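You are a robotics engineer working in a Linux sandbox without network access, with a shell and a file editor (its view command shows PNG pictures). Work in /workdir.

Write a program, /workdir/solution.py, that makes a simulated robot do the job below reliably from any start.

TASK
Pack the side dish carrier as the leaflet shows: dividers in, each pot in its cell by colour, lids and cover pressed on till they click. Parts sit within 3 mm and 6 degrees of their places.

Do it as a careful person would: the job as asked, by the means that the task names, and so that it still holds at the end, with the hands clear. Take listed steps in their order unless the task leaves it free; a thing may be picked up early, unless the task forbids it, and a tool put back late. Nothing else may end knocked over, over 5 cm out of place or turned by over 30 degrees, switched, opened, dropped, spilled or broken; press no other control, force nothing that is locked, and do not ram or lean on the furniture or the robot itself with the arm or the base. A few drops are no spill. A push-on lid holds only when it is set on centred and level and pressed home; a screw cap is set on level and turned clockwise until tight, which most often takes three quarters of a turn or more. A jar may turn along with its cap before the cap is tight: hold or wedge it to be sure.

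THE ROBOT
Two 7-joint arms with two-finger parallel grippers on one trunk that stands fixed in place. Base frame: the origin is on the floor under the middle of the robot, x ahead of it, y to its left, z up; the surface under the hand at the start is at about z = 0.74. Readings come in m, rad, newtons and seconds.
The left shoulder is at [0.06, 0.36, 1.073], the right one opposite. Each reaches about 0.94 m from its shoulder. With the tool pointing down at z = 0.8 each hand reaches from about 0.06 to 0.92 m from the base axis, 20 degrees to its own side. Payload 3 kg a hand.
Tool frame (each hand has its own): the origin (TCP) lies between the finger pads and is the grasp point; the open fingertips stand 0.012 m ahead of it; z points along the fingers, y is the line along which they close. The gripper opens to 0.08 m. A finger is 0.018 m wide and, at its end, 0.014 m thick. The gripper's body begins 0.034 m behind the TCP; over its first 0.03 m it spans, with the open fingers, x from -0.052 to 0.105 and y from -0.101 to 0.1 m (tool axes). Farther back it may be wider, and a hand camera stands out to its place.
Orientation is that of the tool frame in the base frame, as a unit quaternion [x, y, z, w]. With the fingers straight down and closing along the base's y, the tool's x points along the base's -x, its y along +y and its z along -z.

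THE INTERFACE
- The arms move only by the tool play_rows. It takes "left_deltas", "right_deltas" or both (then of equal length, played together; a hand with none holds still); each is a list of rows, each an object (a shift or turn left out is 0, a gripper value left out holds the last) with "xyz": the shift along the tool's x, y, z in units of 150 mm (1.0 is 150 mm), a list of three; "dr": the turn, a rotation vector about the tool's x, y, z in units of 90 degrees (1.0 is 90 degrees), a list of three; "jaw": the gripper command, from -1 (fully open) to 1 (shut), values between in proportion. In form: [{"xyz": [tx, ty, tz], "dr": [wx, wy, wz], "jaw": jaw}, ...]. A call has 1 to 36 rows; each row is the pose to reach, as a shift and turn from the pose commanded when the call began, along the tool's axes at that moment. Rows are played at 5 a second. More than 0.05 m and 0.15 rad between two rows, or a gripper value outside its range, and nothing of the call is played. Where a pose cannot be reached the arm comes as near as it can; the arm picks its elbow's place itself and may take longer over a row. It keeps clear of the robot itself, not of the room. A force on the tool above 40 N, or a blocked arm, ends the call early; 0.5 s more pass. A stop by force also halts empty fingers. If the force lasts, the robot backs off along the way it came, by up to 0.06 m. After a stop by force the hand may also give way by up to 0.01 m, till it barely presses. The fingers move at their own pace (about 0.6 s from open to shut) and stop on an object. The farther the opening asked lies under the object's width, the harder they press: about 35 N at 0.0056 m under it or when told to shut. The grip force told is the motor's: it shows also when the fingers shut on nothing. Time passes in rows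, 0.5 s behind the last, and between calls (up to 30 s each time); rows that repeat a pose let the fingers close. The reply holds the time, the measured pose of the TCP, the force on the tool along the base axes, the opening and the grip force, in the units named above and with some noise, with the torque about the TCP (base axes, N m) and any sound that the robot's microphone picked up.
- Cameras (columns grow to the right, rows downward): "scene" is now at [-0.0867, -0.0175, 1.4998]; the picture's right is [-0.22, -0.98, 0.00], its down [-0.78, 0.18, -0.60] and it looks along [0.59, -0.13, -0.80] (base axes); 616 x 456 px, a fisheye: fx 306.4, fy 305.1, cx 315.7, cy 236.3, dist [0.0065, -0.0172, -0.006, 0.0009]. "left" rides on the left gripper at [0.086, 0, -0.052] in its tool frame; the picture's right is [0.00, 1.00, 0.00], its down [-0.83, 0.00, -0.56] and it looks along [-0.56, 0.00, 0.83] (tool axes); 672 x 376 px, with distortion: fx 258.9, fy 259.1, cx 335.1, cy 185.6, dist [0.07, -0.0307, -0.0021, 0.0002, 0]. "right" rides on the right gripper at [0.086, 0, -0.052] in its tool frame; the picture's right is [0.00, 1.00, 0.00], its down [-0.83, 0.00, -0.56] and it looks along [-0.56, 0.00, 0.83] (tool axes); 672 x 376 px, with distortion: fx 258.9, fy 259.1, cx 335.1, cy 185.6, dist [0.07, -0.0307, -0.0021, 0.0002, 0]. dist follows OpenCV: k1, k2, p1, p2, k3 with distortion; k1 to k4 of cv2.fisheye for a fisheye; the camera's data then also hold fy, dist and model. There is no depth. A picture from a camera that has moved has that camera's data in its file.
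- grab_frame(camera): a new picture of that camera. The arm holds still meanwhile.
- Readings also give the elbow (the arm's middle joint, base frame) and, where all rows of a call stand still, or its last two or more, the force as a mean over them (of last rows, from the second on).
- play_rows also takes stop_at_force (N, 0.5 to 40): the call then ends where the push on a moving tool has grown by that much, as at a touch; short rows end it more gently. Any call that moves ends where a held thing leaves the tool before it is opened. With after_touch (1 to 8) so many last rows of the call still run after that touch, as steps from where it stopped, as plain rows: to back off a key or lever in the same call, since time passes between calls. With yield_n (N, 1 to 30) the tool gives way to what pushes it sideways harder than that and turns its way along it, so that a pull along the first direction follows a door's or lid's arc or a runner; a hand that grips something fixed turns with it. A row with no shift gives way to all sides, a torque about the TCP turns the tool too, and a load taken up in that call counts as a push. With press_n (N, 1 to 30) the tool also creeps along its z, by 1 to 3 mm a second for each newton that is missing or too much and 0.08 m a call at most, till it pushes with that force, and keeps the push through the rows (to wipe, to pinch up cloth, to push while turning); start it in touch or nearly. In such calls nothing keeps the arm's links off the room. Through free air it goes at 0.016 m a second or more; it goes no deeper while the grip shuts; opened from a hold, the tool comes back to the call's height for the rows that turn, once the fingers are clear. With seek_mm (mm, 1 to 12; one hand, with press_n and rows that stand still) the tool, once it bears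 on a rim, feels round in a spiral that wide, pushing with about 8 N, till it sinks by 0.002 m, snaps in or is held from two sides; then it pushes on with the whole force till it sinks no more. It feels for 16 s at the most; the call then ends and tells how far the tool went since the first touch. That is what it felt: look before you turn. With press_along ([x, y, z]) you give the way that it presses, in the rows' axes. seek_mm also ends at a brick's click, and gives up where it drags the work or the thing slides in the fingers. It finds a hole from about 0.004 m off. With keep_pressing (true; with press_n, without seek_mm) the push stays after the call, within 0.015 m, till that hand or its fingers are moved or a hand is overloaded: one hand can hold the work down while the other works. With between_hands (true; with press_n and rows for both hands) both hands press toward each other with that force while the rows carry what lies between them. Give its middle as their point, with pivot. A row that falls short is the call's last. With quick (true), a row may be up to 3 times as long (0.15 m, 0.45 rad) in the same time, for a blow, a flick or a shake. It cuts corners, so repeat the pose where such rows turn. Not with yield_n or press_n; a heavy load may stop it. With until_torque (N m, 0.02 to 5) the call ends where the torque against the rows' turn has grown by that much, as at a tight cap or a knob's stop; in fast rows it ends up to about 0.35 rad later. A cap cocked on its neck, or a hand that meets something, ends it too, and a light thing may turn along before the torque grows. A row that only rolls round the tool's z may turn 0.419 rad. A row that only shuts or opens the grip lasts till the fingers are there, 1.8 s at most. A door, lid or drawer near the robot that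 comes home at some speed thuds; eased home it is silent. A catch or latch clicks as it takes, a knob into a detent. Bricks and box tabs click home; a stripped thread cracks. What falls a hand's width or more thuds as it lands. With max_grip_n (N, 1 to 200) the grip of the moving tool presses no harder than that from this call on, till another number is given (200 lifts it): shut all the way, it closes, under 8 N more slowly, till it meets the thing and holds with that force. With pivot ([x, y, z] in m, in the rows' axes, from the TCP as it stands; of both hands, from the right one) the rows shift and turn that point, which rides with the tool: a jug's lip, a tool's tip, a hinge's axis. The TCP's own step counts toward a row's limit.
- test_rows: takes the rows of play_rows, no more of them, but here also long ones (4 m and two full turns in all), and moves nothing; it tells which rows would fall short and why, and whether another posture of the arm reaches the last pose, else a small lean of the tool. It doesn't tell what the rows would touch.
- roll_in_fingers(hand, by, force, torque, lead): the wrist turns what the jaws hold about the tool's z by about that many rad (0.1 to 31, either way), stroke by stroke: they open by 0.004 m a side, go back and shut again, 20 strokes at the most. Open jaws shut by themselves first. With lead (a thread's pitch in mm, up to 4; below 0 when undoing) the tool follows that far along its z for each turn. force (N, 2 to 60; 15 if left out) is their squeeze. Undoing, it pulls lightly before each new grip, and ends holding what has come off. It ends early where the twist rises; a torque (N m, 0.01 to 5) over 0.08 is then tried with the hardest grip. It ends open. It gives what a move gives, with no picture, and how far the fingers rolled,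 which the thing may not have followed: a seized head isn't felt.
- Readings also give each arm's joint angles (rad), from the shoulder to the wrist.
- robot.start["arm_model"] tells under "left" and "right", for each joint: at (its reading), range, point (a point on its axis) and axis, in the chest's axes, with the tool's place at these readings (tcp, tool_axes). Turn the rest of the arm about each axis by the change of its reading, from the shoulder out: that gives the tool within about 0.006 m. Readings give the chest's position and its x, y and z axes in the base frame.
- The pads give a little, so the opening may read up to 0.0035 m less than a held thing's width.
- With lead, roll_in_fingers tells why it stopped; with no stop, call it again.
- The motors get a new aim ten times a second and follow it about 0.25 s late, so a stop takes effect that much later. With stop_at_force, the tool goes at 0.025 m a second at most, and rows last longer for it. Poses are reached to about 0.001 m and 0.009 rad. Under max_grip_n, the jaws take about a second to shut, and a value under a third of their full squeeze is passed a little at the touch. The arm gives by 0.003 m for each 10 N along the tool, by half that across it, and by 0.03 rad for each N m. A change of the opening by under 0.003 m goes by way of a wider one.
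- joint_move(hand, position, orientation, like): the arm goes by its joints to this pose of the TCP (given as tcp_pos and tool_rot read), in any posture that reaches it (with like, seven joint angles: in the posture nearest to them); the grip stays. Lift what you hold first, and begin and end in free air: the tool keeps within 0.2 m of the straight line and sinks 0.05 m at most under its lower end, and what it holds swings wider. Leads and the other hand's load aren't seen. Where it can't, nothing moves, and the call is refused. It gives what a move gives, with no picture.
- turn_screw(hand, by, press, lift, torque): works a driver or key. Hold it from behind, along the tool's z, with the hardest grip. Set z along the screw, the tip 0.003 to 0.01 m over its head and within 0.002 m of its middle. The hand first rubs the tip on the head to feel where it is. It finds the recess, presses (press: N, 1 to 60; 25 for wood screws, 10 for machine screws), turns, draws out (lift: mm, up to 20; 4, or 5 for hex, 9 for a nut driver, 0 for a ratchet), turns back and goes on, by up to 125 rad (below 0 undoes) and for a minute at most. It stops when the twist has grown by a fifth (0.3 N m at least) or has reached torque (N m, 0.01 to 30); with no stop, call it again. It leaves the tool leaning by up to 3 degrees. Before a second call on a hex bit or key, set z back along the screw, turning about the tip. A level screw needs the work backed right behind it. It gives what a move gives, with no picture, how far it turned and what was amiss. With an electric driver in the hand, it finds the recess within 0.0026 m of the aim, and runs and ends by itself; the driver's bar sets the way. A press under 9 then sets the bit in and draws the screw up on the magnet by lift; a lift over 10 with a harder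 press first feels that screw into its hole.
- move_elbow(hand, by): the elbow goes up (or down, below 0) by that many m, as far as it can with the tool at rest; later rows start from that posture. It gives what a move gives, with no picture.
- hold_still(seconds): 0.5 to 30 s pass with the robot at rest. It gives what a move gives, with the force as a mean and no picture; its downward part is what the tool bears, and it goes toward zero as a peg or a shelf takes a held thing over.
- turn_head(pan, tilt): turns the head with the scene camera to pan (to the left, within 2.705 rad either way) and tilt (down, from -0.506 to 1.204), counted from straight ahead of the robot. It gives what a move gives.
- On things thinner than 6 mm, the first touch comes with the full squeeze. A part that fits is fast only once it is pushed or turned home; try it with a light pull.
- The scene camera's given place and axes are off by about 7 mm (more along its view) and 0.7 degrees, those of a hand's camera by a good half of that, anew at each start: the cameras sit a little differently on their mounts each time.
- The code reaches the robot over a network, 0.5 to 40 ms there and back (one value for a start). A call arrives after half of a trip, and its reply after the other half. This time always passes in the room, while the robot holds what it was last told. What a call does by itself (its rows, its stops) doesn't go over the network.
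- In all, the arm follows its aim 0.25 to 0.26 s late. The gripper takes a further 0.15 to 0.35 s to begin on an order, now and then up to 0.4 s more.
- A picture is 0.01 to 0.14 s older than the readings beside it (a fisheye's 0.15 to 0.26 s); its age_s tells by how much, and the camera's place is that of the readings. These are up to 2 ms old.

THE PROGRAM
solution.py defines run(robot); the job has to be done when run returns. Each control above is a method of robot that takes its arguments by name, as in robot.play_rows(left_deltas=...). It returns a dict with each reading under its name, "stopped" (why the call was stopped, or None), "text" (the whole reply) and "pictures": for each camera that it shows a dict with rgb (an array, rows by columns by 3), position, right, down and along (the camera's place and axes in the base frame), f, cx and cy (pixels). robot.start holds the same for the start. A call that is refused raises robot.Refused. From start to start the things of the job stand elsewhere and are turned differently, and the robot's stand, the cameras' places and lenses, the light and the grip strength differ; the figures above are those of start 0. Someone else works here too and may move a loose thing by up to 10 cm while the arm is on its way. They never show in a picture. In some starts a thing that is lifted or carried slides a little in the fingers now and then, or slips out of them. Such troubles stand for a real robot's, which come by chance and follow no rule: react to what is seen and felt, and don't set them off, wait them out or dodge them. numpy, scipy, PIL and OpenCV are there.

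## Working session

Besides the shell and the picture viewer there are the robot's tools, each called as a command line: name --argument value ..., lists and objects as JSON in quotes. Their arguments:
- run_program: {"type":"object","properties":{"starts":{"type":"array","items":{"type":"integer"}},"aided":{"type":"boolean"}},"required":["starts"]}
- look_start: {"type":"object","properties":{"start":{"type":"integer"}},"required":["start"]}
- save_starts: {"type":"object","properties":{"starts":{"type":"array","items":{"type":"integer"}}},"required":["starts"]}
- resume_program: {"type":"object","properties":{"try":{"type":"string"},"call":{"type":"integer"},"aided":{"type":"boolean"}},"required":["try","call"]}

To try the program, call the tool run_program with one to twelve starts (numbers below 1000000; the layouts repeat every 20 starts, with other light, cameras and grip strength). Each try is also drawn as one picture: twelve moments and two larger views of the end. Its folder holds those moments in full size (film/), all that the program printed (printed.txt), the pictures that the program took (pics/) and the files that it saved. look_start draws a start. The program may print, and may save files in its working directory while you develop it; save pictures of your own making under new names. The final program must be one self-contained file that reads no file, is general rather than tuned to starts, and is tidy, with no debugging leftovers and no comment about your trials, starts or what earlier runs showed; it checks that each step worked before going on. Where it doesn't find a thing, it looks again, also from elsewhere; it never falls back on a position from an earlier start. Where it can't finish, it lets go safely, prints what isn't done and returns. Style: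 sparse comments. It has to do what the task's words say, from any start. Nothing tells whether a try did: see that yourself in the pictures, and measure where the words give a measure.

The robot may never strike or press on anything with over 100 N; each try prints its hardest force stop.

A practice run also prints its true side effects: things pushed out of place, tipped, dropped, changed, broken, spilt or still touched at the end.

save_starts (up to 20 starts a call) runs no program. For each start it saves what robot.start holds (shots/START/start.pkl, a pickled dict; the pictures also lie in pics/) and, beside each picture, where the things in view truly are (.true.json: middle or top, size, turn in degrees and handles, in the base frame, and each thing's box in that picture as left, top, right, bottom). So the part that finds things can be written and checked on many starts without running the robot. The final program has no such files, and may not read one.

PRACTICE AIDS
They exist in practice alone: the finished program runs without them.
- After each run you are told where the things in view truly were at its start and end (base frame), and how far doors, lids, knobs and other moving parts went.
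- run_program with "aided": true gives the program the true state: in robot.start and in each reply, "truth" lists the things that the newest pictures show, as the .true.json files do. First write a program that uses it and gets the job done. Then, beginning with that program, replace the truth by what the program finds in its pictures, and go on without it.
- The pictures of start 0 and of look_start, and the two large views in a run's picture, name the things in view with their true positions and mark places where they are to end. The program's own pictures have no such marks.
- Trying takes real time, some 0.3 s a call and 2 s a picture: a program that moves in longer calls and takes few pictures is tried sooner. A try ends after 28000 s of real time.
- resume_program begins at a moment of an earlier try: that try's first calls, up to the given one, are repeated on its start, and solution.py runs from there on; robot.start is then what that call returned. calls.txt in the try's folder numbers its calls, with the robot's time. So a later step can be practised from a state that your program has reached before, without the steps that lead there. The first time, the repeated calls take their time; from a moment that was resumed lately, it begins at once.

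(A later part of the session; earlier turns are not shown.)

```bash
cd /workdir && cat src/50_pack.py; cat dev/hooks.py
```

```text
# ---------------------------------------------------------------- packing

CELLS = {"red": (-1, 1), "green": (0, 1), "yellow": (1, 1), "black": (-1, -1), "white": (0, -1), "blue": (1, -1)}
GRIP_SLACK = [0.004, 0, 0.004, 0, 0.1, 0]


class Packer(Bench):
    def __init__(self, robot):
        floor, pitch = Pan.floor, Pan.pitch
        self.pan, self.leaflet = Pan("pan"), Leaflet("leaflet")
        above, below = np.linspace(0.022, 0.03, 3), np.linspace(0.004, 0.012, 3)
        self.dividers = [Divider("long divider", upright([0, 0, floor]), 0.0995, ([-pitch / 2, pitch / 2], [0], above))]
        self.dividers += [Divider(f"{side} short divider", upright([x, 0, floor], np.pi / 2), 0.0655, ([0], [0], below))
                          for side, x in (("left", -pitch / 2), ("right", pitch / 2))]
        self.pots = [Pot(colour, upright([x * pitch, y * pitch / 2, floor])) for colour, (x, y) in CELLS.items()]
        self.lids = [Lid(pot) for pot in self.pots]
        self.cover = Cover("cover", upright([0, 0, 0.016]))
        self.spots = []
        self.parts = self.dividers + self.pots + self.lids + [self.cover]
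        super().__init__(robot, [self.pan, self.leaflet] + self.parts)

    def survey(self):
        """Finds everything, and learns from the pan and the lids how the hand cameras are mounted."""
        pan, wide, close = self.pan, [], []
        for x, y in SEARCH_SPOTS:
            self.use(self.arms[int(y > 0)])
            wide = [self.look(self.busy, [x, y, TABLE], 0.42, 0, -0.45)]
            self.detect(self.cover, wide, slack=[0, 0, 0.01, 0, 0, 0])
            if self.detect(pan, wide, slack=[0, 0, 0.01, 0, 0, 0]):
                break
        else:
            raise Lost("the pan is nowhere to be seen")
        for arm in self.arms:
            self.use(arm)
            for yaw, lean in ((1.0, -0.15), (-0.3, -0.35), (-1.9, -0.1)):
                close.append(self.look(arm, pan.pose.p, 0.27, arm.side * yaw, lean))
            close.insert(0, self.look(arm, pan.pose.p + [0.17, 0, 0], 0.28, -arm.side * 0.3, -0.15))
            for yaw, lean in ((0, -0.25), (1.3, 0.1)):
                wide.append(self.look(arm, pan.pose.p + [0.02, arm.side * 0.27, 0], 0.38, arm.side * yaw, lean))
        mounts = {arm.camera: MOUNT_SLACK for arm in self.arms}
        fit(wide + close, {pan: pan.level_slack, **mounts}, [], (20, 14, 10, 6, 4, 2.5))
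        marks = [pan] + [lid for lid in self.lids if self.detect(lid, wide + close)]
        fit(wide + close, {**{mark: mark.level_slack for mark in marks}, **mounts}, self.known)
        for thing in sorted(self.pots, key=lambda pot: pot.colour in ("black", "white")) + [self.cover]:
            self.detect(thing, wide + close)
        for thing in (self.dividers[0], self.leaflet):
            self.detect(thing, close + wide)
        for thing in self.dividers[1:]:
            self.detect(thing, close + wide, self.dividers[0].pose.p, 0.08)
        self.spots = [part.pose.p for part in self.parts if part.found and part not in self.dividers]

    def seat(self, part):
        """Where the part belongs, with the pan read as the leaflet shows it: from the robot's side."""
        pan = self.pan.pose
        return pan @ spin(np.pi * (pan.R[0, 1] < 0)) @ part.seat

    def best_spin(self, arm, part, pose, spins, grasp, opening, near=None):
        """The cheapest of the turns that leave the part looking the same."""
        obstacles, options = self.obstacles(arm, part), []
        for yaw in spins:
            tool = pose @ spin(yaw) @ grasp
            cost = arm.strain(tool.shifted(0.08 * UP)) + self.effort(arm, tool, opening, obstacles, False)
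            options.append((cost + (0 if near is None else 0.2 * abs(arm.unwrapped_yaw(tool) - near)), yaw))
        return min(options)

    def best_seat_spin(self, arm, part, grasp, tool):
        target = self.seat(part).shifted(0.004 * UP)
        return self.best_spin(arm, part, target, part.seat_spins, grasp, part.release, arm.unwrapped_yaw(tool))

    def plan(self, part):
        """Chooses the arm, the grasp and the part's turn; after failed attempts, chance has a say."""
        plans, bound = [], np.inf
        for grasp in sorted(part.grasps(), key=lambda grasp: grasp.cost):
            for arm in self.arms:
                cost = grasp.cost + 1.5 * (arm is not self.busy) + RANDOM.uniform(0, max(part.attempts - 2, 0))
                if cost > bound:
                    continue
                pick_cost, yaw = self.best_spin(arm, part, part.pose, part.pick_spins, grasp.pose, grasp.opening)
                cost, tool = cost + pick_cost, part.pose @ spin(yaw) @ grasp.pose
                if cost < bound and not grasp.makeshift:
                    cost += self.best_seat_spin(arm, part, Pose(grasp.pose.p, grasp.sway.R.T @ grasp.pose.R), tool)[0]
                if cost < bound:
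                    plans.append((cost, arm, grasp, yaw, tool))
                    bound = min(bound, cost + 8 * part.fallen)
        for _, arm, grasp, yaw, tool in sorted(plans, key=lambda plan: plan[0])[:40]:
            self.use(arm)
            if not part.fallen or arm.reaches(tool.shifted(0.08 * UP), tool):
                return arm, grasp, yaw
        raise Lost(f"no hand can take the {part.name} to its place")

    def post_watcher(self, arm, part):
        """Brings the free hand to where its camera sees the part and the pan from the side."""
        watcher, target = self.other(arm), self.seat(part)
        lanes = [Lane(arm.shoulder, pose.p) for pose in (target, part.pose)]
        across = abs(target.R[1, 0]) > 0.7
        yaw = -watcher.side * (0.7 if across else 1.3)
        self.go(watcher, self.vantage(watcher, target.p + 0.03 * UP, 0.35, yaw, 0.33, lanes), 0.08)

    def aim_at(self, part):
        """Plans the grasp and measures the part from close by; plans anew if it has moved."""
        for _ in range(4):
            arm, grasp, yaw = self.plan(part)
            expected = part.pose = part.pose @ spin(yaw)
            if part.fallen:
                return arm, grasp
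            yaw = expected.yaw - 0.7 * np.sign(expected.yaw) * (part in self.dividers)
            view = self.look(arm, expected @ (0.6 * part.grip.p), 0.17 + part.radius, yaw, -0.2 * bool(part.symmetry))
            self.track(part, [view], 0.0012 * bool(part.symmetry), part.holder and part.seat_slack)
            self.notice_changes(view)
            if part.offset_from(expected) < 0.01:
                part.pose = part.turned_like(expected)
                return arm, grasp
            print(f"The {part.name} has moved.")
        raise Trouble(f"the {part.name} keeps moving")

    def pick(self, part):
        arm, grasp = self.aim_at(part)
        tool = part.pose @ grasp.pose
        self.go(arm, tool.backed(0.03 + 0.02 * grasp.makeshift), grasp.opening)
        if part.needs_watching and not grasp.makeshift:
            self.post_watcher(arm, part)
        arm.feel(tool.backed(-0.004 * grasp.makeshift), 4)
        if (tool.inverse() @ arm.pose.p)[2] < -0.003:
            self.miss(part, f"the hand met something on its way down to the {part.name}")
        if not part.fallen and self.seems_gone(part, [arm.look()], 0.35):
            self.miss(part, f"the {part.name} is not between the fingers")
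        self.grip(arm, part, grasp)
        arm.move(arm.aim.shifted(0.015 * (part.pose.R[:, 2] if part.pose.tilt < 0.3 else UP)), step=0.008)

    def grip(self, arm, part, grasp):
        arm.grasp, arm.sounds, point = grasp, "", grasp.pose.p
        arm.play([arm.aim.shifted(part.pose.R @ (grasp.sway @ point - point))] * 3, 0, max_grip_n=part.squeeze)
        if not arm.grips:
            self.miss(part, f"the fingers shut to {arm.opening * 1000:.0f} mm on the {part.name}")
        part.ride_with(arm)
        axes = grasp.pose.R.T @ grasp.sway.R
        part.local = Pose((part.local @ grasp.sway @ point) * [1, 0, 1] - axes @ point, axes)
        arm.held, part.fallen = part, False

    def hand_over(self, giver, part):
        """Passes a divider that was picked up by its edges to the other hand, which takes it by its faces."""
        taker, held = self.other(giver), part.local.inverse()
        meeting = Pose([0.5, 0, TABLE + 0.17], turn([giver.side * np.pi / 4, 0, 0]))
        self.go(giver, min((meeting @ spin(yaw) @ held for yaw in (0, np.pi)), key=lambda tool: tool.R[2, 2]))
        grasp = Grasp(0, tool_pose([held.p[0] - 0.09, 0, part.grip_height]), part.width, 0.05)
        tool = part.pose @ grasp.pose
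        self.go(taker, tool.backed(0.12), grasp.opening)
        taker.move(tool.backed(0.025), step=0.02)
        if not taker.feel(tool, 4):
            raise Trouble(f"the {taker.name} hand could not take the {part.name} over")
        self.grip(taker, part, grasp)
        giver.held, self.busy = None, taker
        giver.jaws(0.06)
        giver.move(giver.aim.backed(0.12))
        self.use(taker)
        self.go(taker, tool_pose(taker.aim.p, taker.aim.yaw))
        self.post_watcher(taker, part)

    def put_down(self, arm, part):
        """Sets the part on a free spot of the table, as upright as the grasp allows."""
        obstacles, options = self.obstacles(arm), []
        load = np.vstack([arm.pose.inverse() @ thing.pose @ thing.hull for thing in self.known if thing.rides_with(arm)])
        for spot in self.spots:
            room = min(thing.distance(spot[None])[0] for thing in obstacles[1:]) - part.solids[0][1]
            for yaw, lean in grid(np.arange(12) * np.pi / 6, np.linspace(-1.1, 0.6, 18)) if room > 0.012 else []:
                tool = tool_pose([0, 0, 0], yaw, lean)
                tool = tool.shifted(spot - tool @ part.local @ part.middle).at_height(TABLE - (tool @ load)[:, 2].min())
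                cost = 20 * (tool @ part.local).tilt + 8 * length(tool.p - arm.aim.p) + 0.1 / room
                options.append((cost + self.effort(arm, tool.shifted(0.004 * UP), arm.grasp.opening, obstacles), tool))
        options = [tool for cost, tool in sorted(options, key=lambda option: option[0])[:30] if cost < np.inf]
        tool = next((tool for tool in options if arm.reaches(tool.shifted(0.06 * UP), tool)), None)
        if tool is None:
            raise Lost(f"there is no room to set the {part.name} down")
        self.go(arm, tool.shifted(0.015 * UP))
        arm.feel(tool.shifted(-0.004 * UP), 3)
        self.let_go(arm, None)
        part.missed = True

    def watch(self, arm, part):
        views = [arm.look()]
        if part.needs_watching:
            views.append(self.other(arm).look())
            views[1].hide_hand(arm.pose, arm.opening)
        return views

    def check_grip(self, part, views):
        """Measures how the part sits in the fingers."""
        score, pose = measure(views, part, [], GRIP_SLACK, 2, 0.3)
        if score > max(0.6, support(views, part, [], 0.3, 0.001) + 0.15) and part.offset_from(pose) > 0.0015:
            print(f"The {part.name} sits {part.offset_from(pose) * 1000:.0f} mm off in the fingers.")
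            part.pose = pose

    def place(self, arm, part):
        def tool(height):
            return (self.seat(part) @ spin(yaw)).shifted(height * UP) @ part.local.inverse()

        yaw = self.best_seat_spin(arm, part, arm.grasp.pose, arm.aim)[1]
        self.go(arm, tool(part.depth + 0.008))
        views = self.watch(arm, part)
        self.check_grip(part, views)
        if self.seems_gone(self.pan, views, 0.3):
            self.miss(self.pan)
        arm.move(tool(part.depth), step=0.015)
        arm.sounds = ""
        goal = tool(0)
        arm.feel(goal.shifted(-0.005 * UP), 4)
        if part.clicks and not part.clicked:
            self.press_till_click(arm, part)
        elif arm.pose.p[2] > goal.p[2] + 0.002 and part in self.dividers:
            arm.press(10, 10, yield_n=3)
        if arm.pose.p[2] > goal.p[2] + 0.006 and not part.clicked:
            raise Trouble(f"the {part.name} stopped {(arm.pose.p[2] - goal.p[2]) * 1000:.0f} mm over its seat")
        self.let_go(arm, self.pan)
        part.pose = self.seat(part)
        if part in self.lids:
            part.pot.holder, part.pot.local = part, part.on_pot.inverse()

    def press_till_click(self, arm, part):
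        arm.press(15, 5)
        if "snap" not in arm.sounds:
            arm.press(28, 8)
        if "snap" not in arm.sounds:
            arm.press(28, 8, seek_mm=4)
        part.clicked = "snap" in arm.sounds
        if not part.clicked:
            raise Trouble(f"the {part.name} did not click")

    def let_go(self, arm, holder):
        part, arm.held = arm.held, None
        part.ride_with(holder)
        arm.jaws(part.release if holder else 0.08)
        arm.move(arm.aim.shifted(0.03 * UP), step=0.02)

    def inspect(self, arm, part):
        """Looks into the pan and marks whether the part, or after the last lid each lid, sits in its place."""
        middle = (self.pan.pose.p + self.seat(part) @ part.grip.p) / 2
        self.go(arm, self.vantage(arm, middle, 0.26, arm.pose.yaw, -0.4), 0.08)
        views = self.watch(arm, part)
        if part is not self.cover:
            self.track(self.pan, views)
        for seated in self.lids if part is self.lids[-1] else [part]:
            self.track(seated, views, slack=seated.seat_slack)
            seated.done = seated.offset_from(self.seat(seated)) < seated.tolerance

    def recover(self, arm, part):
        """Frees the hand from whatever it met, and sets down what is better gripped anew."""
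        if arm.held and not arm.grips:
            self.let_go(arm, None)
            part.missed, part.clicked = True, part.clicked or part.clicks and "snap" in arm.sounds
            return
        if not arm.held and arm.grasp and arm.opening < arm.grasp.opening - 0.004:
            arm.jaws(arm.grasp.opening)
        arm.move(arm.aim.shifted(0.03 * UP), step=0.02)
        if arm.held and part not in self.dividers:
            self.put_down(arm, part)

    def bring(self, part):
        for thing in [self.pan] + self.parts:
            if thing.missed or not thing.found:
                self.find(thing)
        if not self.busy.held:
            self.pick(part)
        if self.busy.grasp.makeshift and part not in self.dividers:
            return self.put_down(self.busy, part)
        if self.busy.grasp.makeshift:
            self.hand_over(self.busy, part)
        self.place(self.busy, part)
        self.inspect(self.busy, part)

    def pack(self):
        self.survey()
        while not all(part.done for part in self.parts):
            self.work_on(next(part for part in self.parts if not part.done))

    def work_on(self, part):
        in_trouble = False
        while not part.done:
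            part.attempts += 1
            if part.attempts > 10:
                raise Lost(f"the {part.name} would not go into its place")
            try:
                if in_trouble:
                    self.recover(self.busy, part)
                in_trouble = False
                self.bring(part)
            except Trouble as trouble:
                print(f"Trying again: {trouble}.")
                in_trouble = True


def run(robot):
    packer = Packer(robot)
    try:
        packer.pack()
    except (Lost, Trouble) as reason:
        print(f"Giving up: {reason}.")
    for arm in packer.arms:
        if not arm.held:
            packer.park(arm)


# ---- development hooks
import pickle as _pk, time as _time, builtins as _bi
_LOG = []
_TR = open('trace.txt', 'w')
_P = []
def trace(*a):
    _bi.print(*a, file=_TR, flush=True)
def print(*a):
    trace('PRINT', *a); _bi.print(*a)
np.set_printoptions(suppress=True, linewidth=200, precision=4)
def _mm(v): return np.round(np.array(v) * 1000, 1)
_play, _look = Arm.play, Arm.look
_N = [0]
def _play2(self, poses, opening=None, **o):
    try:
        return _play(self, poses, opening, **o)
    finally:
        t, g, r = self.pose, poses[-1], self.reply
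        extra = {k: v for k, v in r.items() if k not in self.robot.start and 'allow' not in k and 'mean force' not in k and not k.startswith('stopped in')}
        st = r['stopped'] or ''
        trace(f"  #{_N[0]} t{r['clock']} {self.name[0]} n{len(poses)} {t.p} y{t.yaw:.2f} e{_mm(t.p-g.p)} {np.round(turn_vector(t.R@g.R.T)*1000).astype(int)} F{r[self.name+'_wrist_force']} w{self.opening}",
              {k: v for k, v in o.items() if k != 'press_along'} or '', 'TOUCH' if 'as much as was asked' in st else st, extra or '', '|', r[self.name+'_joint angles'])
def _state():
    return {t.name: (t.pose.p, t.pose.R, getattr(t.holder, 'name', None)) for t in _P[0].known} if _P else {}
def _look2(self):
    v = _look(self)
    trace(f'  #{_N[0]} picture {len(_LOG)} {self.name}')
    pic = dict(v.picture); pic['rgb'] = cv2.imencode('.png', pic['rgb'])[1]
    _LOG.append((self.name, pic, {k: x for k, x in self.robot.last.items() if k != 'pictures'}, f'#{_N[0]}', (self.camera.mount.p, self.camera.mount.R), _state(), self.robot.truth))
    v.index = len(_LOG) - 1
    return v
Arm.play, Arm.look = _play2, _look2
class _Spy:
    def __init__(s, r): s._r = r; s.start = s.last = r.start; s.Refused = r.Refused; s.truth = None
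    def __getattr__(s, n):
        def f(**k):
            r = getattr(s._r, n)(**k); _N[0] += 1
            if n == 'grab_frame': s.truth = r.get('truth')
            elif 'clock' in r: s.last = r
            return r
        return f
_NAMES = dict(red='kimchi', green='spinach', yellow='radish', black='black', white='sprout', blue='seaweed')
def _err(t):
    T = _P[0].arms[0].robot.truth
    key = 'lid' if isinstance(t, Lid) else _NAMES[t.colour] if isinstance(t, Pot) else 'short' if 'short' in t.name else t.name
    E = [t.pose.p[:2] - x['centre'][:2] for x in T or [] if key in x['name']]
    return f'err{_mm(min(E, key=length))}' if E else ''
def _wrap(cls, name):
    f = getattr(cls, name)
    def g(self, thing, views, *a, **k):
        p0, t0 = thing.pose, _time.process_time()
        oth = [] if name == 'check_grip' else self.known
        s0 = support(views, thing, oth, .25) if thing.found else 0
        ex = ''
        if name != 'detect':
            s, p = best_fit(views, thing, oth, [p0], GRIP_SLACK if name == 'check_grip' else thing.level_slack, .25)
            if p: ex = f'fit {s:.2f} {_mm((p@thing.grip.p-p0@thing.grip.p)@(p0.R if name == "check_grip" else np.eye(3)))} {_mm(turn_vector(p0.R.T@p.R)).round().astype(int)}'
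        r = f(self, thing, views, *a, **k)
        trace(f'{name} {thing.name} {r} {s0:.2f}->{support(views, thing, oth, .25):.2f} {ex} at {thing.pose.p} y{thing.pose.yaw:.3f} moved {thing.offset_from(p0)*1000:.1f} {_err(thing)} {_time.process_time()-t0:.0f}s')
        return r
    setattr(cls, name, g)
_wrap(Bench, 'detect'); _wrap(Bench, 'track'); _wrap(Packer, 'check_grip')
_sg = Bench.seems_gone
def _sg2(self, thing, views, share=0.4):
    r = _sg(self, thing, views, share)
    if r or share != 0.4:
        M = [Match(v, thing, self.known, 6) for v in views]; u = sum(m.usable.mean() for m in M)
        trace(f'gone? {thing.name} {r} sight {u:.2f} share {sum(m.hits(.0025).mean() for m in M)/(u+1e-9):.2f}')
    return r
Bench.seems_gone = _sg2
_init, _plan, _insp = Packer.__init__, Packer.plan, Packer.inspect
def _init2(self, robot):
    _init(self, robot); _P.append(self)
def _plan2(self, part, *a):
    r = _plan(self, part, *a)
    trace('PLAN', part.name, *[x.name if isinstance(x, Arm) else f'{_mm(x.p)} {turn_vector(x.R@FINGERS_DOWN).round(2)}' if isinstance(x, Pose) else np.round(x, 2) for x in r or []])
    return r
def _insp2(self, arm, part, *a):
    r = _insp(self, arm, part, *a); parts = self.lids if part is self.lids[-1] else [part]
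    trace('INSPECT', [(p.name, bool(p.done), round(float(p.offset_from(self.seat(p))) * 1000, 1)) for p in parts])
    return r
Packer.__init__, Packer.plan, Packer.inspect = _init2, _plan2, _insp2
_run = run
def run(robot):
    try:
        _run(_Spy(robot))
    finally:
        _pk.dump(_LOG, open('log.pkl', 'wb'))
        _pk.dump(robot.start, open('start.pkl', 'wb'))
```

```bash
cd /workdir && ls; ls -d */ | head -30; cat dev/tr.sh; cat dev/sub.py; cat dev/off.py; cat dev/sv.py; cat dev/judge.py; nproc; df -h . | tail -1
```

```text
dev
pics
runs
shots
solution.py
src
start0
trace.txt
dev/
pics/
runs/
shots/
src/
start0/
#!/bin/bash
# tr.sh RUN pattern before after
grep -E -B${3:-4} -A${4:-4} "$2" /workdir/runs/${1/s/_start}/trace.txt | cut -d'|' -f1 | sed -e "s/{'stop_at_force': \(.\)}/feel/; s/  */ /g; s/; the commanded pose is now the measured one//" | cut -c1-${5:-200}
def sub(f,*pairs):
    import glob
    f,=glob.glob('/workdir/src/'+f+'*') or [f]
    s=open(f).read()
    for a,b in zip(pairs[::2],pairs[1::2]):
        if isinstance(a,tuple):
            assert s.count(a[0])==1,(f,a[0],s.count(a[0]))
            i=s.index(a[0]);j=s.index(a[1],i+len(a[0])) if a[1] else len(s);s=s[:i]+b+s[j:]
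            continue
        assert s.count(a)==1,(f,a,s.count(a))
        s=s.replace(a,b)
    open(f,'w').write(s)
import glob,pickle,json,time,sys
for f in sorted(glob.glob('/workdir/src/*.py')): exec(compile(open(f).read(),f,'exec'))
np.set_printoptions(suppress=True,linewidth=220,precision=2)
def load(run):
    run=glob.glob(f'/workdir/runs/{run}')[0]; n=int(run.split('start')[1].split('_')[0])
    try: S=pickle.load(open(run+'/start.pkl','rb'))
    except FileNotFoundError: S=pickle.load(open(f'/workdir/shots/{n}/start.pkl','rb'))
    L=pickle.load(open(run+'/log.pkl','rb'))
    cams={h:Camera(S['pictures'][h],Pose(S[h+'_tcp_pos'],turn(turn_vector(np.transpose(S['chest axes'])@np.transpose(S['arm_model'][h]['tool_axes']))))) for h in('left','right')}
    class Views(list):
        def __getitem__(s,i):
            v=list.__getitem__(s,i)
            if v is None:
                e=L[i]
                if e[1]['rgb'].ndim<3: e[1]['rgb']=cv2.imdecode(e[1]['rgb'],1)
                v=s[i]=View(e[1],cams[e[0]]);v.hand=e[0];v.tool=v.nominal@LENS.inverse();v.entry=e
                v.hide_fingers(v.tool,e[2].get(e[0]+'_gripper_width',0.08))
            return v
    return Views([None]*len(L)),cams,n
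COL=['red','green','yellow','black','white','blue']
def make(nm):
    t=Lid(Pot('red',Pose())) if nm.startswith('lid') else Pan('pan') if nm=='pan' else Divider(nm,Pose(),.0995 if 'long' in nm else .0655,([-.034,.034],[0],np.linspace(.022,.03,3)) if 'long' in nm else ([0],[0],np.linspace(.004,.012,3))) if 'divider' in nm else Cover('cover',Pose()) if 'cover' in nm else Leaflet(nm) if 'leaf' in nm else Pot(nm.split()[0],Pose())
    t.name=nm;t.found=True;return t
def state(v):
    out={};v.camera.mount=Pose(*v.entry[4])
    for k,x in v.entry[5].items(): out[k]=make(k);out[k].pose=Pose(*x[:2])
    return out
def truth(n):
    T=json.load(open(f'/workdir/shots/{n%20}/pics/000_scene.true.json'))['things'];out=[]
    for t in T:
        nm=t['name']
        th=make('pan' if 'pan' in nm else nm if 'pot' not in nm else 'lid' if 'lid' in nm else COL[[k in nm for k in('kimchi','spinach','radish','black','sprout','seaweed')].index(True)]+' pot')
        th.pose=upright([*t['centre'][:2],TABLE+th.rest],np.radians(t.get('yaw') or 0));th.true=th.pose;out.append(th)
    return out
def draw(v,things,sc=2,crop=None,others=None):
    im=v.picture['rgb'][...,::-1].copy(); im[v.clear==0]=im[v.clear==0]*[1,.7,1]
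    im=cv2.resize(im,None,fx=sc,fy=sc,interpolation=cv2.INTER_CUBIC)
    for t in things:
        m=Match(v,t,things if others is None else others,1.5)
        for u,w,o in zip(v.project(m.points),m.weights,m.offsets):
            if abs(u).max()<2000: cv2.circle(im,tuple(map(int,np.round(((u+.5)*sc-.5)*16))),14,(0,255,0) if w>.3 and abs(o)<1.2 else (255,0,255),-1,cv2.LINE_AA,4)
    if crop is not None:
        u=v.project(crop[0]);w,h=crop[1:];im=cv2.getRectSubPix(im,(int(w*sc),int(h*sc)),(float(round(u[0]*sc)),float(round(u[1]*sc))))
    return np.ascontiguousarray(im[::-1,::-1])
def sheet(ims,cols,out='/workdir/dev/m.png'):
    ims=list(ims)
    while len(ims)%cols: ims.append(0*ims[0])
    cv2.imwrite(out,np.vstack([np.hstack(ims[i:i+cols]) for i in range(0,len(ims),cols)]))
"""sv.py cols scale RUN:idx[:name[:w:h]] ... draws the believed state on logged pictures"""
from off import *
cols,sc=int(sys.argv[1]),float(sys.argv[2]);C={};ims=[]
for a in sys.argv[3:]:
    r,i,*rest=a.split(':')
    if r not in C: C[r]=load(r.replace('s','_start'))[0]
    v=C[r][int(i)];S=state(v)
    T=[t for k,t in S.items() if not rest or k==rest[0].replace('_',' ')]
    crop=(T[0].pose@(T[0].grip.p*.6),int(rest[1]),int(rest[2])) if len(rest)>1 else None
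    im=draw(v,T,sc,crop,list(S.values()));cv2.putText(im,a,(3,12),0,.4,(0,255,255),1);ims.append(im)
sheet(ims,cols)
import pickle,sys,glob,numpy as np
for run in sorted(sum((glob.glob(f'/workdir/runs/{a}*') for a in sys.argv[1:]),[])):
    L=pickle.load(open(run+'/log.pkl','rb'))
    T=[e[6] for e in L if e[6] and sum('lid' in x['name'] for x in e[6])==6 and any('pan' in x['name'] for x in e[6])]
    I=[l for l in open(run+'/trace.txt') if l.startswith('INSPECT')]
    own=dict((k,(d,o)) for l in I for k,d,o in eval(l[8:]))
    s=f"{run.split('/')[-1]} own {[o for k,(d,o) in own.items() if 'lid' in k or 'pot' not in k]}"
    if T:
        pan=[x for x in T[-1] if 'pan' in x['name']][0];R=L[-1][5]['pan'][1]
        q=np.array([(np.array(x['centre'])-pan['centre'])@R for x in T[-1] if 'lid' in x['name']])*1000
        e=np.hypot((q[:,0]+34)%68-34,abs(q[:,1])-34);s+=f' true lids {e[q[:,2]>30].round(1).tolist()} z{set(q[:,2].round().astype(int).tolist())}'
    print(s)
2
/dev/vda        252G  2.4G   79G   3% /
```

```bash
cd /workdir && ls runs; grep -h check_grip runs/011*/trace.txt | grep divider | cut -d' ' -f2- | sed 's/ at .*moved/ moved/; s/  */ /g; s/divider//; s/None//' ; for k in "pot None" "cover"; do grep -h check_grip runs/011*/trace.txt | grep "$k" | grep -v lid | grep -o '[01]\.[0-9]*->' | tr -d '>\n'; echo; done;  grep -h "check_grip lid" runs/011*/trace.txt | grep -o '[01]\.[0-9]*->' | tr -d '>\n'; echo; cd dev; ./tr.sh 011s4 'left the tool' 3 1 220; cat t14.py
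```

```text
002_start1
003_start0
004_start0
005_start0
006_start1
006_start2
007_start1
007_start11
007_start12
007_start17
007_start2
007_start3
007_start7
007_start9
008_start3
008_start8
008_start9
009_start0
009_start3
009_start8
009_start9
010_start14
010_start2
010_start6
010_start9
011_start1
011_start10
011_start2
011_start3
011_start4
011_start5
011_start7
011_start8
long   1.00->1.00 fit 0.96 [-0.3 0. 1. ] [ 0 -4 0] moved 0.0 err[-0.1 0.2] 0s
left short   0.78->0.78 fit 0.88 [-1.3 -0. 0.8] [ 0 -8 0] moved 0.0 err[ 0.6 -0. ] 0s
right short   0.89->0.89 fit 0.82 [-1.2 0. -0.1] [ 0 -3 0] moved 0.0 err[0.2 0.2] 0s
long   0.44->0.79 fit 0.79 [ 0.7 -0. -4.6] [ 0 -10 0] moved 5.7 err[0.3 1.4] 0s
left short   0.90->0.90 fit 0.98 [-0.7 -0. 1.5] [ 0 -8 0] moved 0.0 err[0.7 0.1] 0s
right short   0.97->0.97 fit 0.98 [ 0.2 -0. 0.6] [ 0 -1 0] moved 0.0 err[-0.4 0.3] 0s
long   0.74->0.74 fit 0.58 [ 1.1 -0. 0.6] [ 0 -11 0] moved 0.0 err[-0.5 -0.2] 0s
left short   0.87->0.87 fit 0.87 [ 0. -0. 0.9] [0 4 0] moved 0.0 err[ 0.4 -0.4] 0s
right short   0.84->0.84 fit 0.86 [ 0.4 -0. 0.3] [0 3 0] moved 0.0 err[-0.7 0.1] 0s
long   0.73->0.73 fit 0.92 [ 2.5 -0. -1. ] [ 0 -28 0] moved 0.0 err[0. 0.9] 0s
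long   0.81->0.81 fit 0.79 [0.9 0. 0.2] [ 0 -4 0] moved 0.0 err[ 0.5 -1.4] 0s
left short   0.88->0.88 fit 0.82 [0.5 0. 1.2] [ 0 17 0] moved 0.0 err[1. 0.3] 0s
right short   0.72->0.72 fit 0.65 [ 1.6 -0. 0.6] [ 0 -9 0] moved 0.0 err[-0.4 0.2] 0s
long   0.74->0.74 fit 0.76 [ 1. 0. -0.3] [ 0 17 0] moved 0.0 err[-0.5 -0.4] 0s
left short   0.71->0.71 fit 0.77 [-0. 0. 1.3] [0 4 0] moved 0.0 err[-0.6 0.1] 0s
right short   0.18->0.18 fit 0.33 [-4.1 0. 2.9] [ 0 -18 0] moved 0.0 err[ 2.2 -0.2] 0s
right short   0.23->0.23 fit 0.24 [-4. 0. 4.1] [ 0 -21 0] moved 0.0 err[ 2.6 -0.5] 0s
right short   0.29->0.70 fit 0.37 [-3.5 -0. 1.8] [ 0 -46 0] moved 24.2 err[-4. -0.3] 0s
long   0.86->0.86 fit 0.90 [-0. -0. 0.] [ 0 -9 0] moved 0.0 err[0.4 0.2] 0s
left short   0.93->0.93 fit 0.95 [0.5 0. 0. ] [ 0 -3 0] moved 0.0 err[0.1 0.3] 0s
right short   0.81->0.81 fit 0.80 [0.4 0. 0.2] [0 3 0] moved 0.0 err[ 0.3 -0.1] 0s
long   0.88->0.88 fit 0.91 [ 0.4 -0. 0.3] [ 0 -9 0] moved 0.0 err[ 0.3 -0.5] 0s
left short   0.97->0.97 fit 0.94 [-0.3 -0. 0.1] [ 0 -9 0] moved 0.0 err[-0.5 0.3] 0s
right short   0.95->0.95 fit 0.96 [-0.4 0. 0.5] [0 4 0] moved 0.0 err[ 0.4 -0.1] 0s
long   1.00->1.00 fit 1.00 [-0.2 -0. 0.4] [ 0 -7 0] moved 0.0 err[-0.4 -0.3] 0s
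left short   0.83->0.83 fit 0.90 [ 0.6 -0. 0.8] [ 0 -2 0] moved 0.0 err[-0.3 0.3] 0s
right short   0.85->0.85 fit 0.83 [-0.5 0. -0.7] [ 0 -4 0] moved 0.0 err[ 0.3 -0.6] 0s
0.93-0.81-0.88-0.75-0.64-0.64-0.12-0.59-0.88-0.72-0.93-0.60-0.60-0.56-0.53-0.60-0.88-0.67-0.70-0.55-0.82-0.70-0.84-0.83-0.91-0.68-0.56-0.60-0.88-0.69-0.29-0.50-0.49-0.88-0.73-0.62-0.81-0.43-0.90-1.00-0.95-0.89-0.45-0.66-0.72-0.91-0.59-0.66-0.84-
0.56-0.91-0.47-0.79-
0.93-0.90-0.97-0.79-0.90-0.92-0.66-0.67-0.89-0.91-0.81-0.71-0.81-0.99-0.94-0.96-0.80-0.96-0.98-0.96-0.89-0.74-0.96-0.94-0.85-0.87-0.95-
gone? blue pot False sight 1.00 share 0.91
 #184 t308.9 l n3 [0.4584 0.2048 0.7872] y-0.53 e[ 0.2 0.3 -0.3] [ 3 3 -2] F[-0.6, -1.2, -0.4] w0.051 {'max_grip_n': 20} 
 #185 t310.2 l n4 [0.4587 0.2052 0.8022] y-0.53 e[ 0.5 0.7 -0.3] [ 3 3 -2] F[0.2, 0.1, -1.4] w0.051 
 #186 t313.2 l n18 [0.4331 0.0418 0.8486] y-0.69 e[11.9 79.8 9.4] [ 3 1 92] F[0.0, -1.4, -0.8] w0.0113 stopped in row 12 (left hand): the held thing left the tool 
PRINT Trying again: the left arm did not arrive (stopped in row 12 (left hand): the held thing left the tool).
 #187 t314.7 l n2 [0.4333 0.0438 0.8483] y-0.69 e[ 0.2 2. -0.3] [0 0 0] F[-0.3, 0.0, 0.1] w0.0598 
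from t12 import *
bench('new',Pot.edges,COL)
class A(Arm):
    def __init__(s,p): s.p=p
    pose=property(lambda s:s.p)
V=load('011_start4')[0]
for i in (27,29,31):
    vs=[V[i],V[i+1]];state(vs[1]);t=state(vs[0])['right short divider'];t.ride_with(A(vs[0].tool));vs[1].hide_hand(vs[0].tool,.003);p0=t.pose
    for k in range(2):
        t0=time.time();s,p=measure(vs,t,[],GRIP_SLACK,2,.3);print(i,round(s,2),(p.p-p0.p)@p0.R*1000,turn_vector(p0.R.T@p.R),round(time.time()-t0,1))
```

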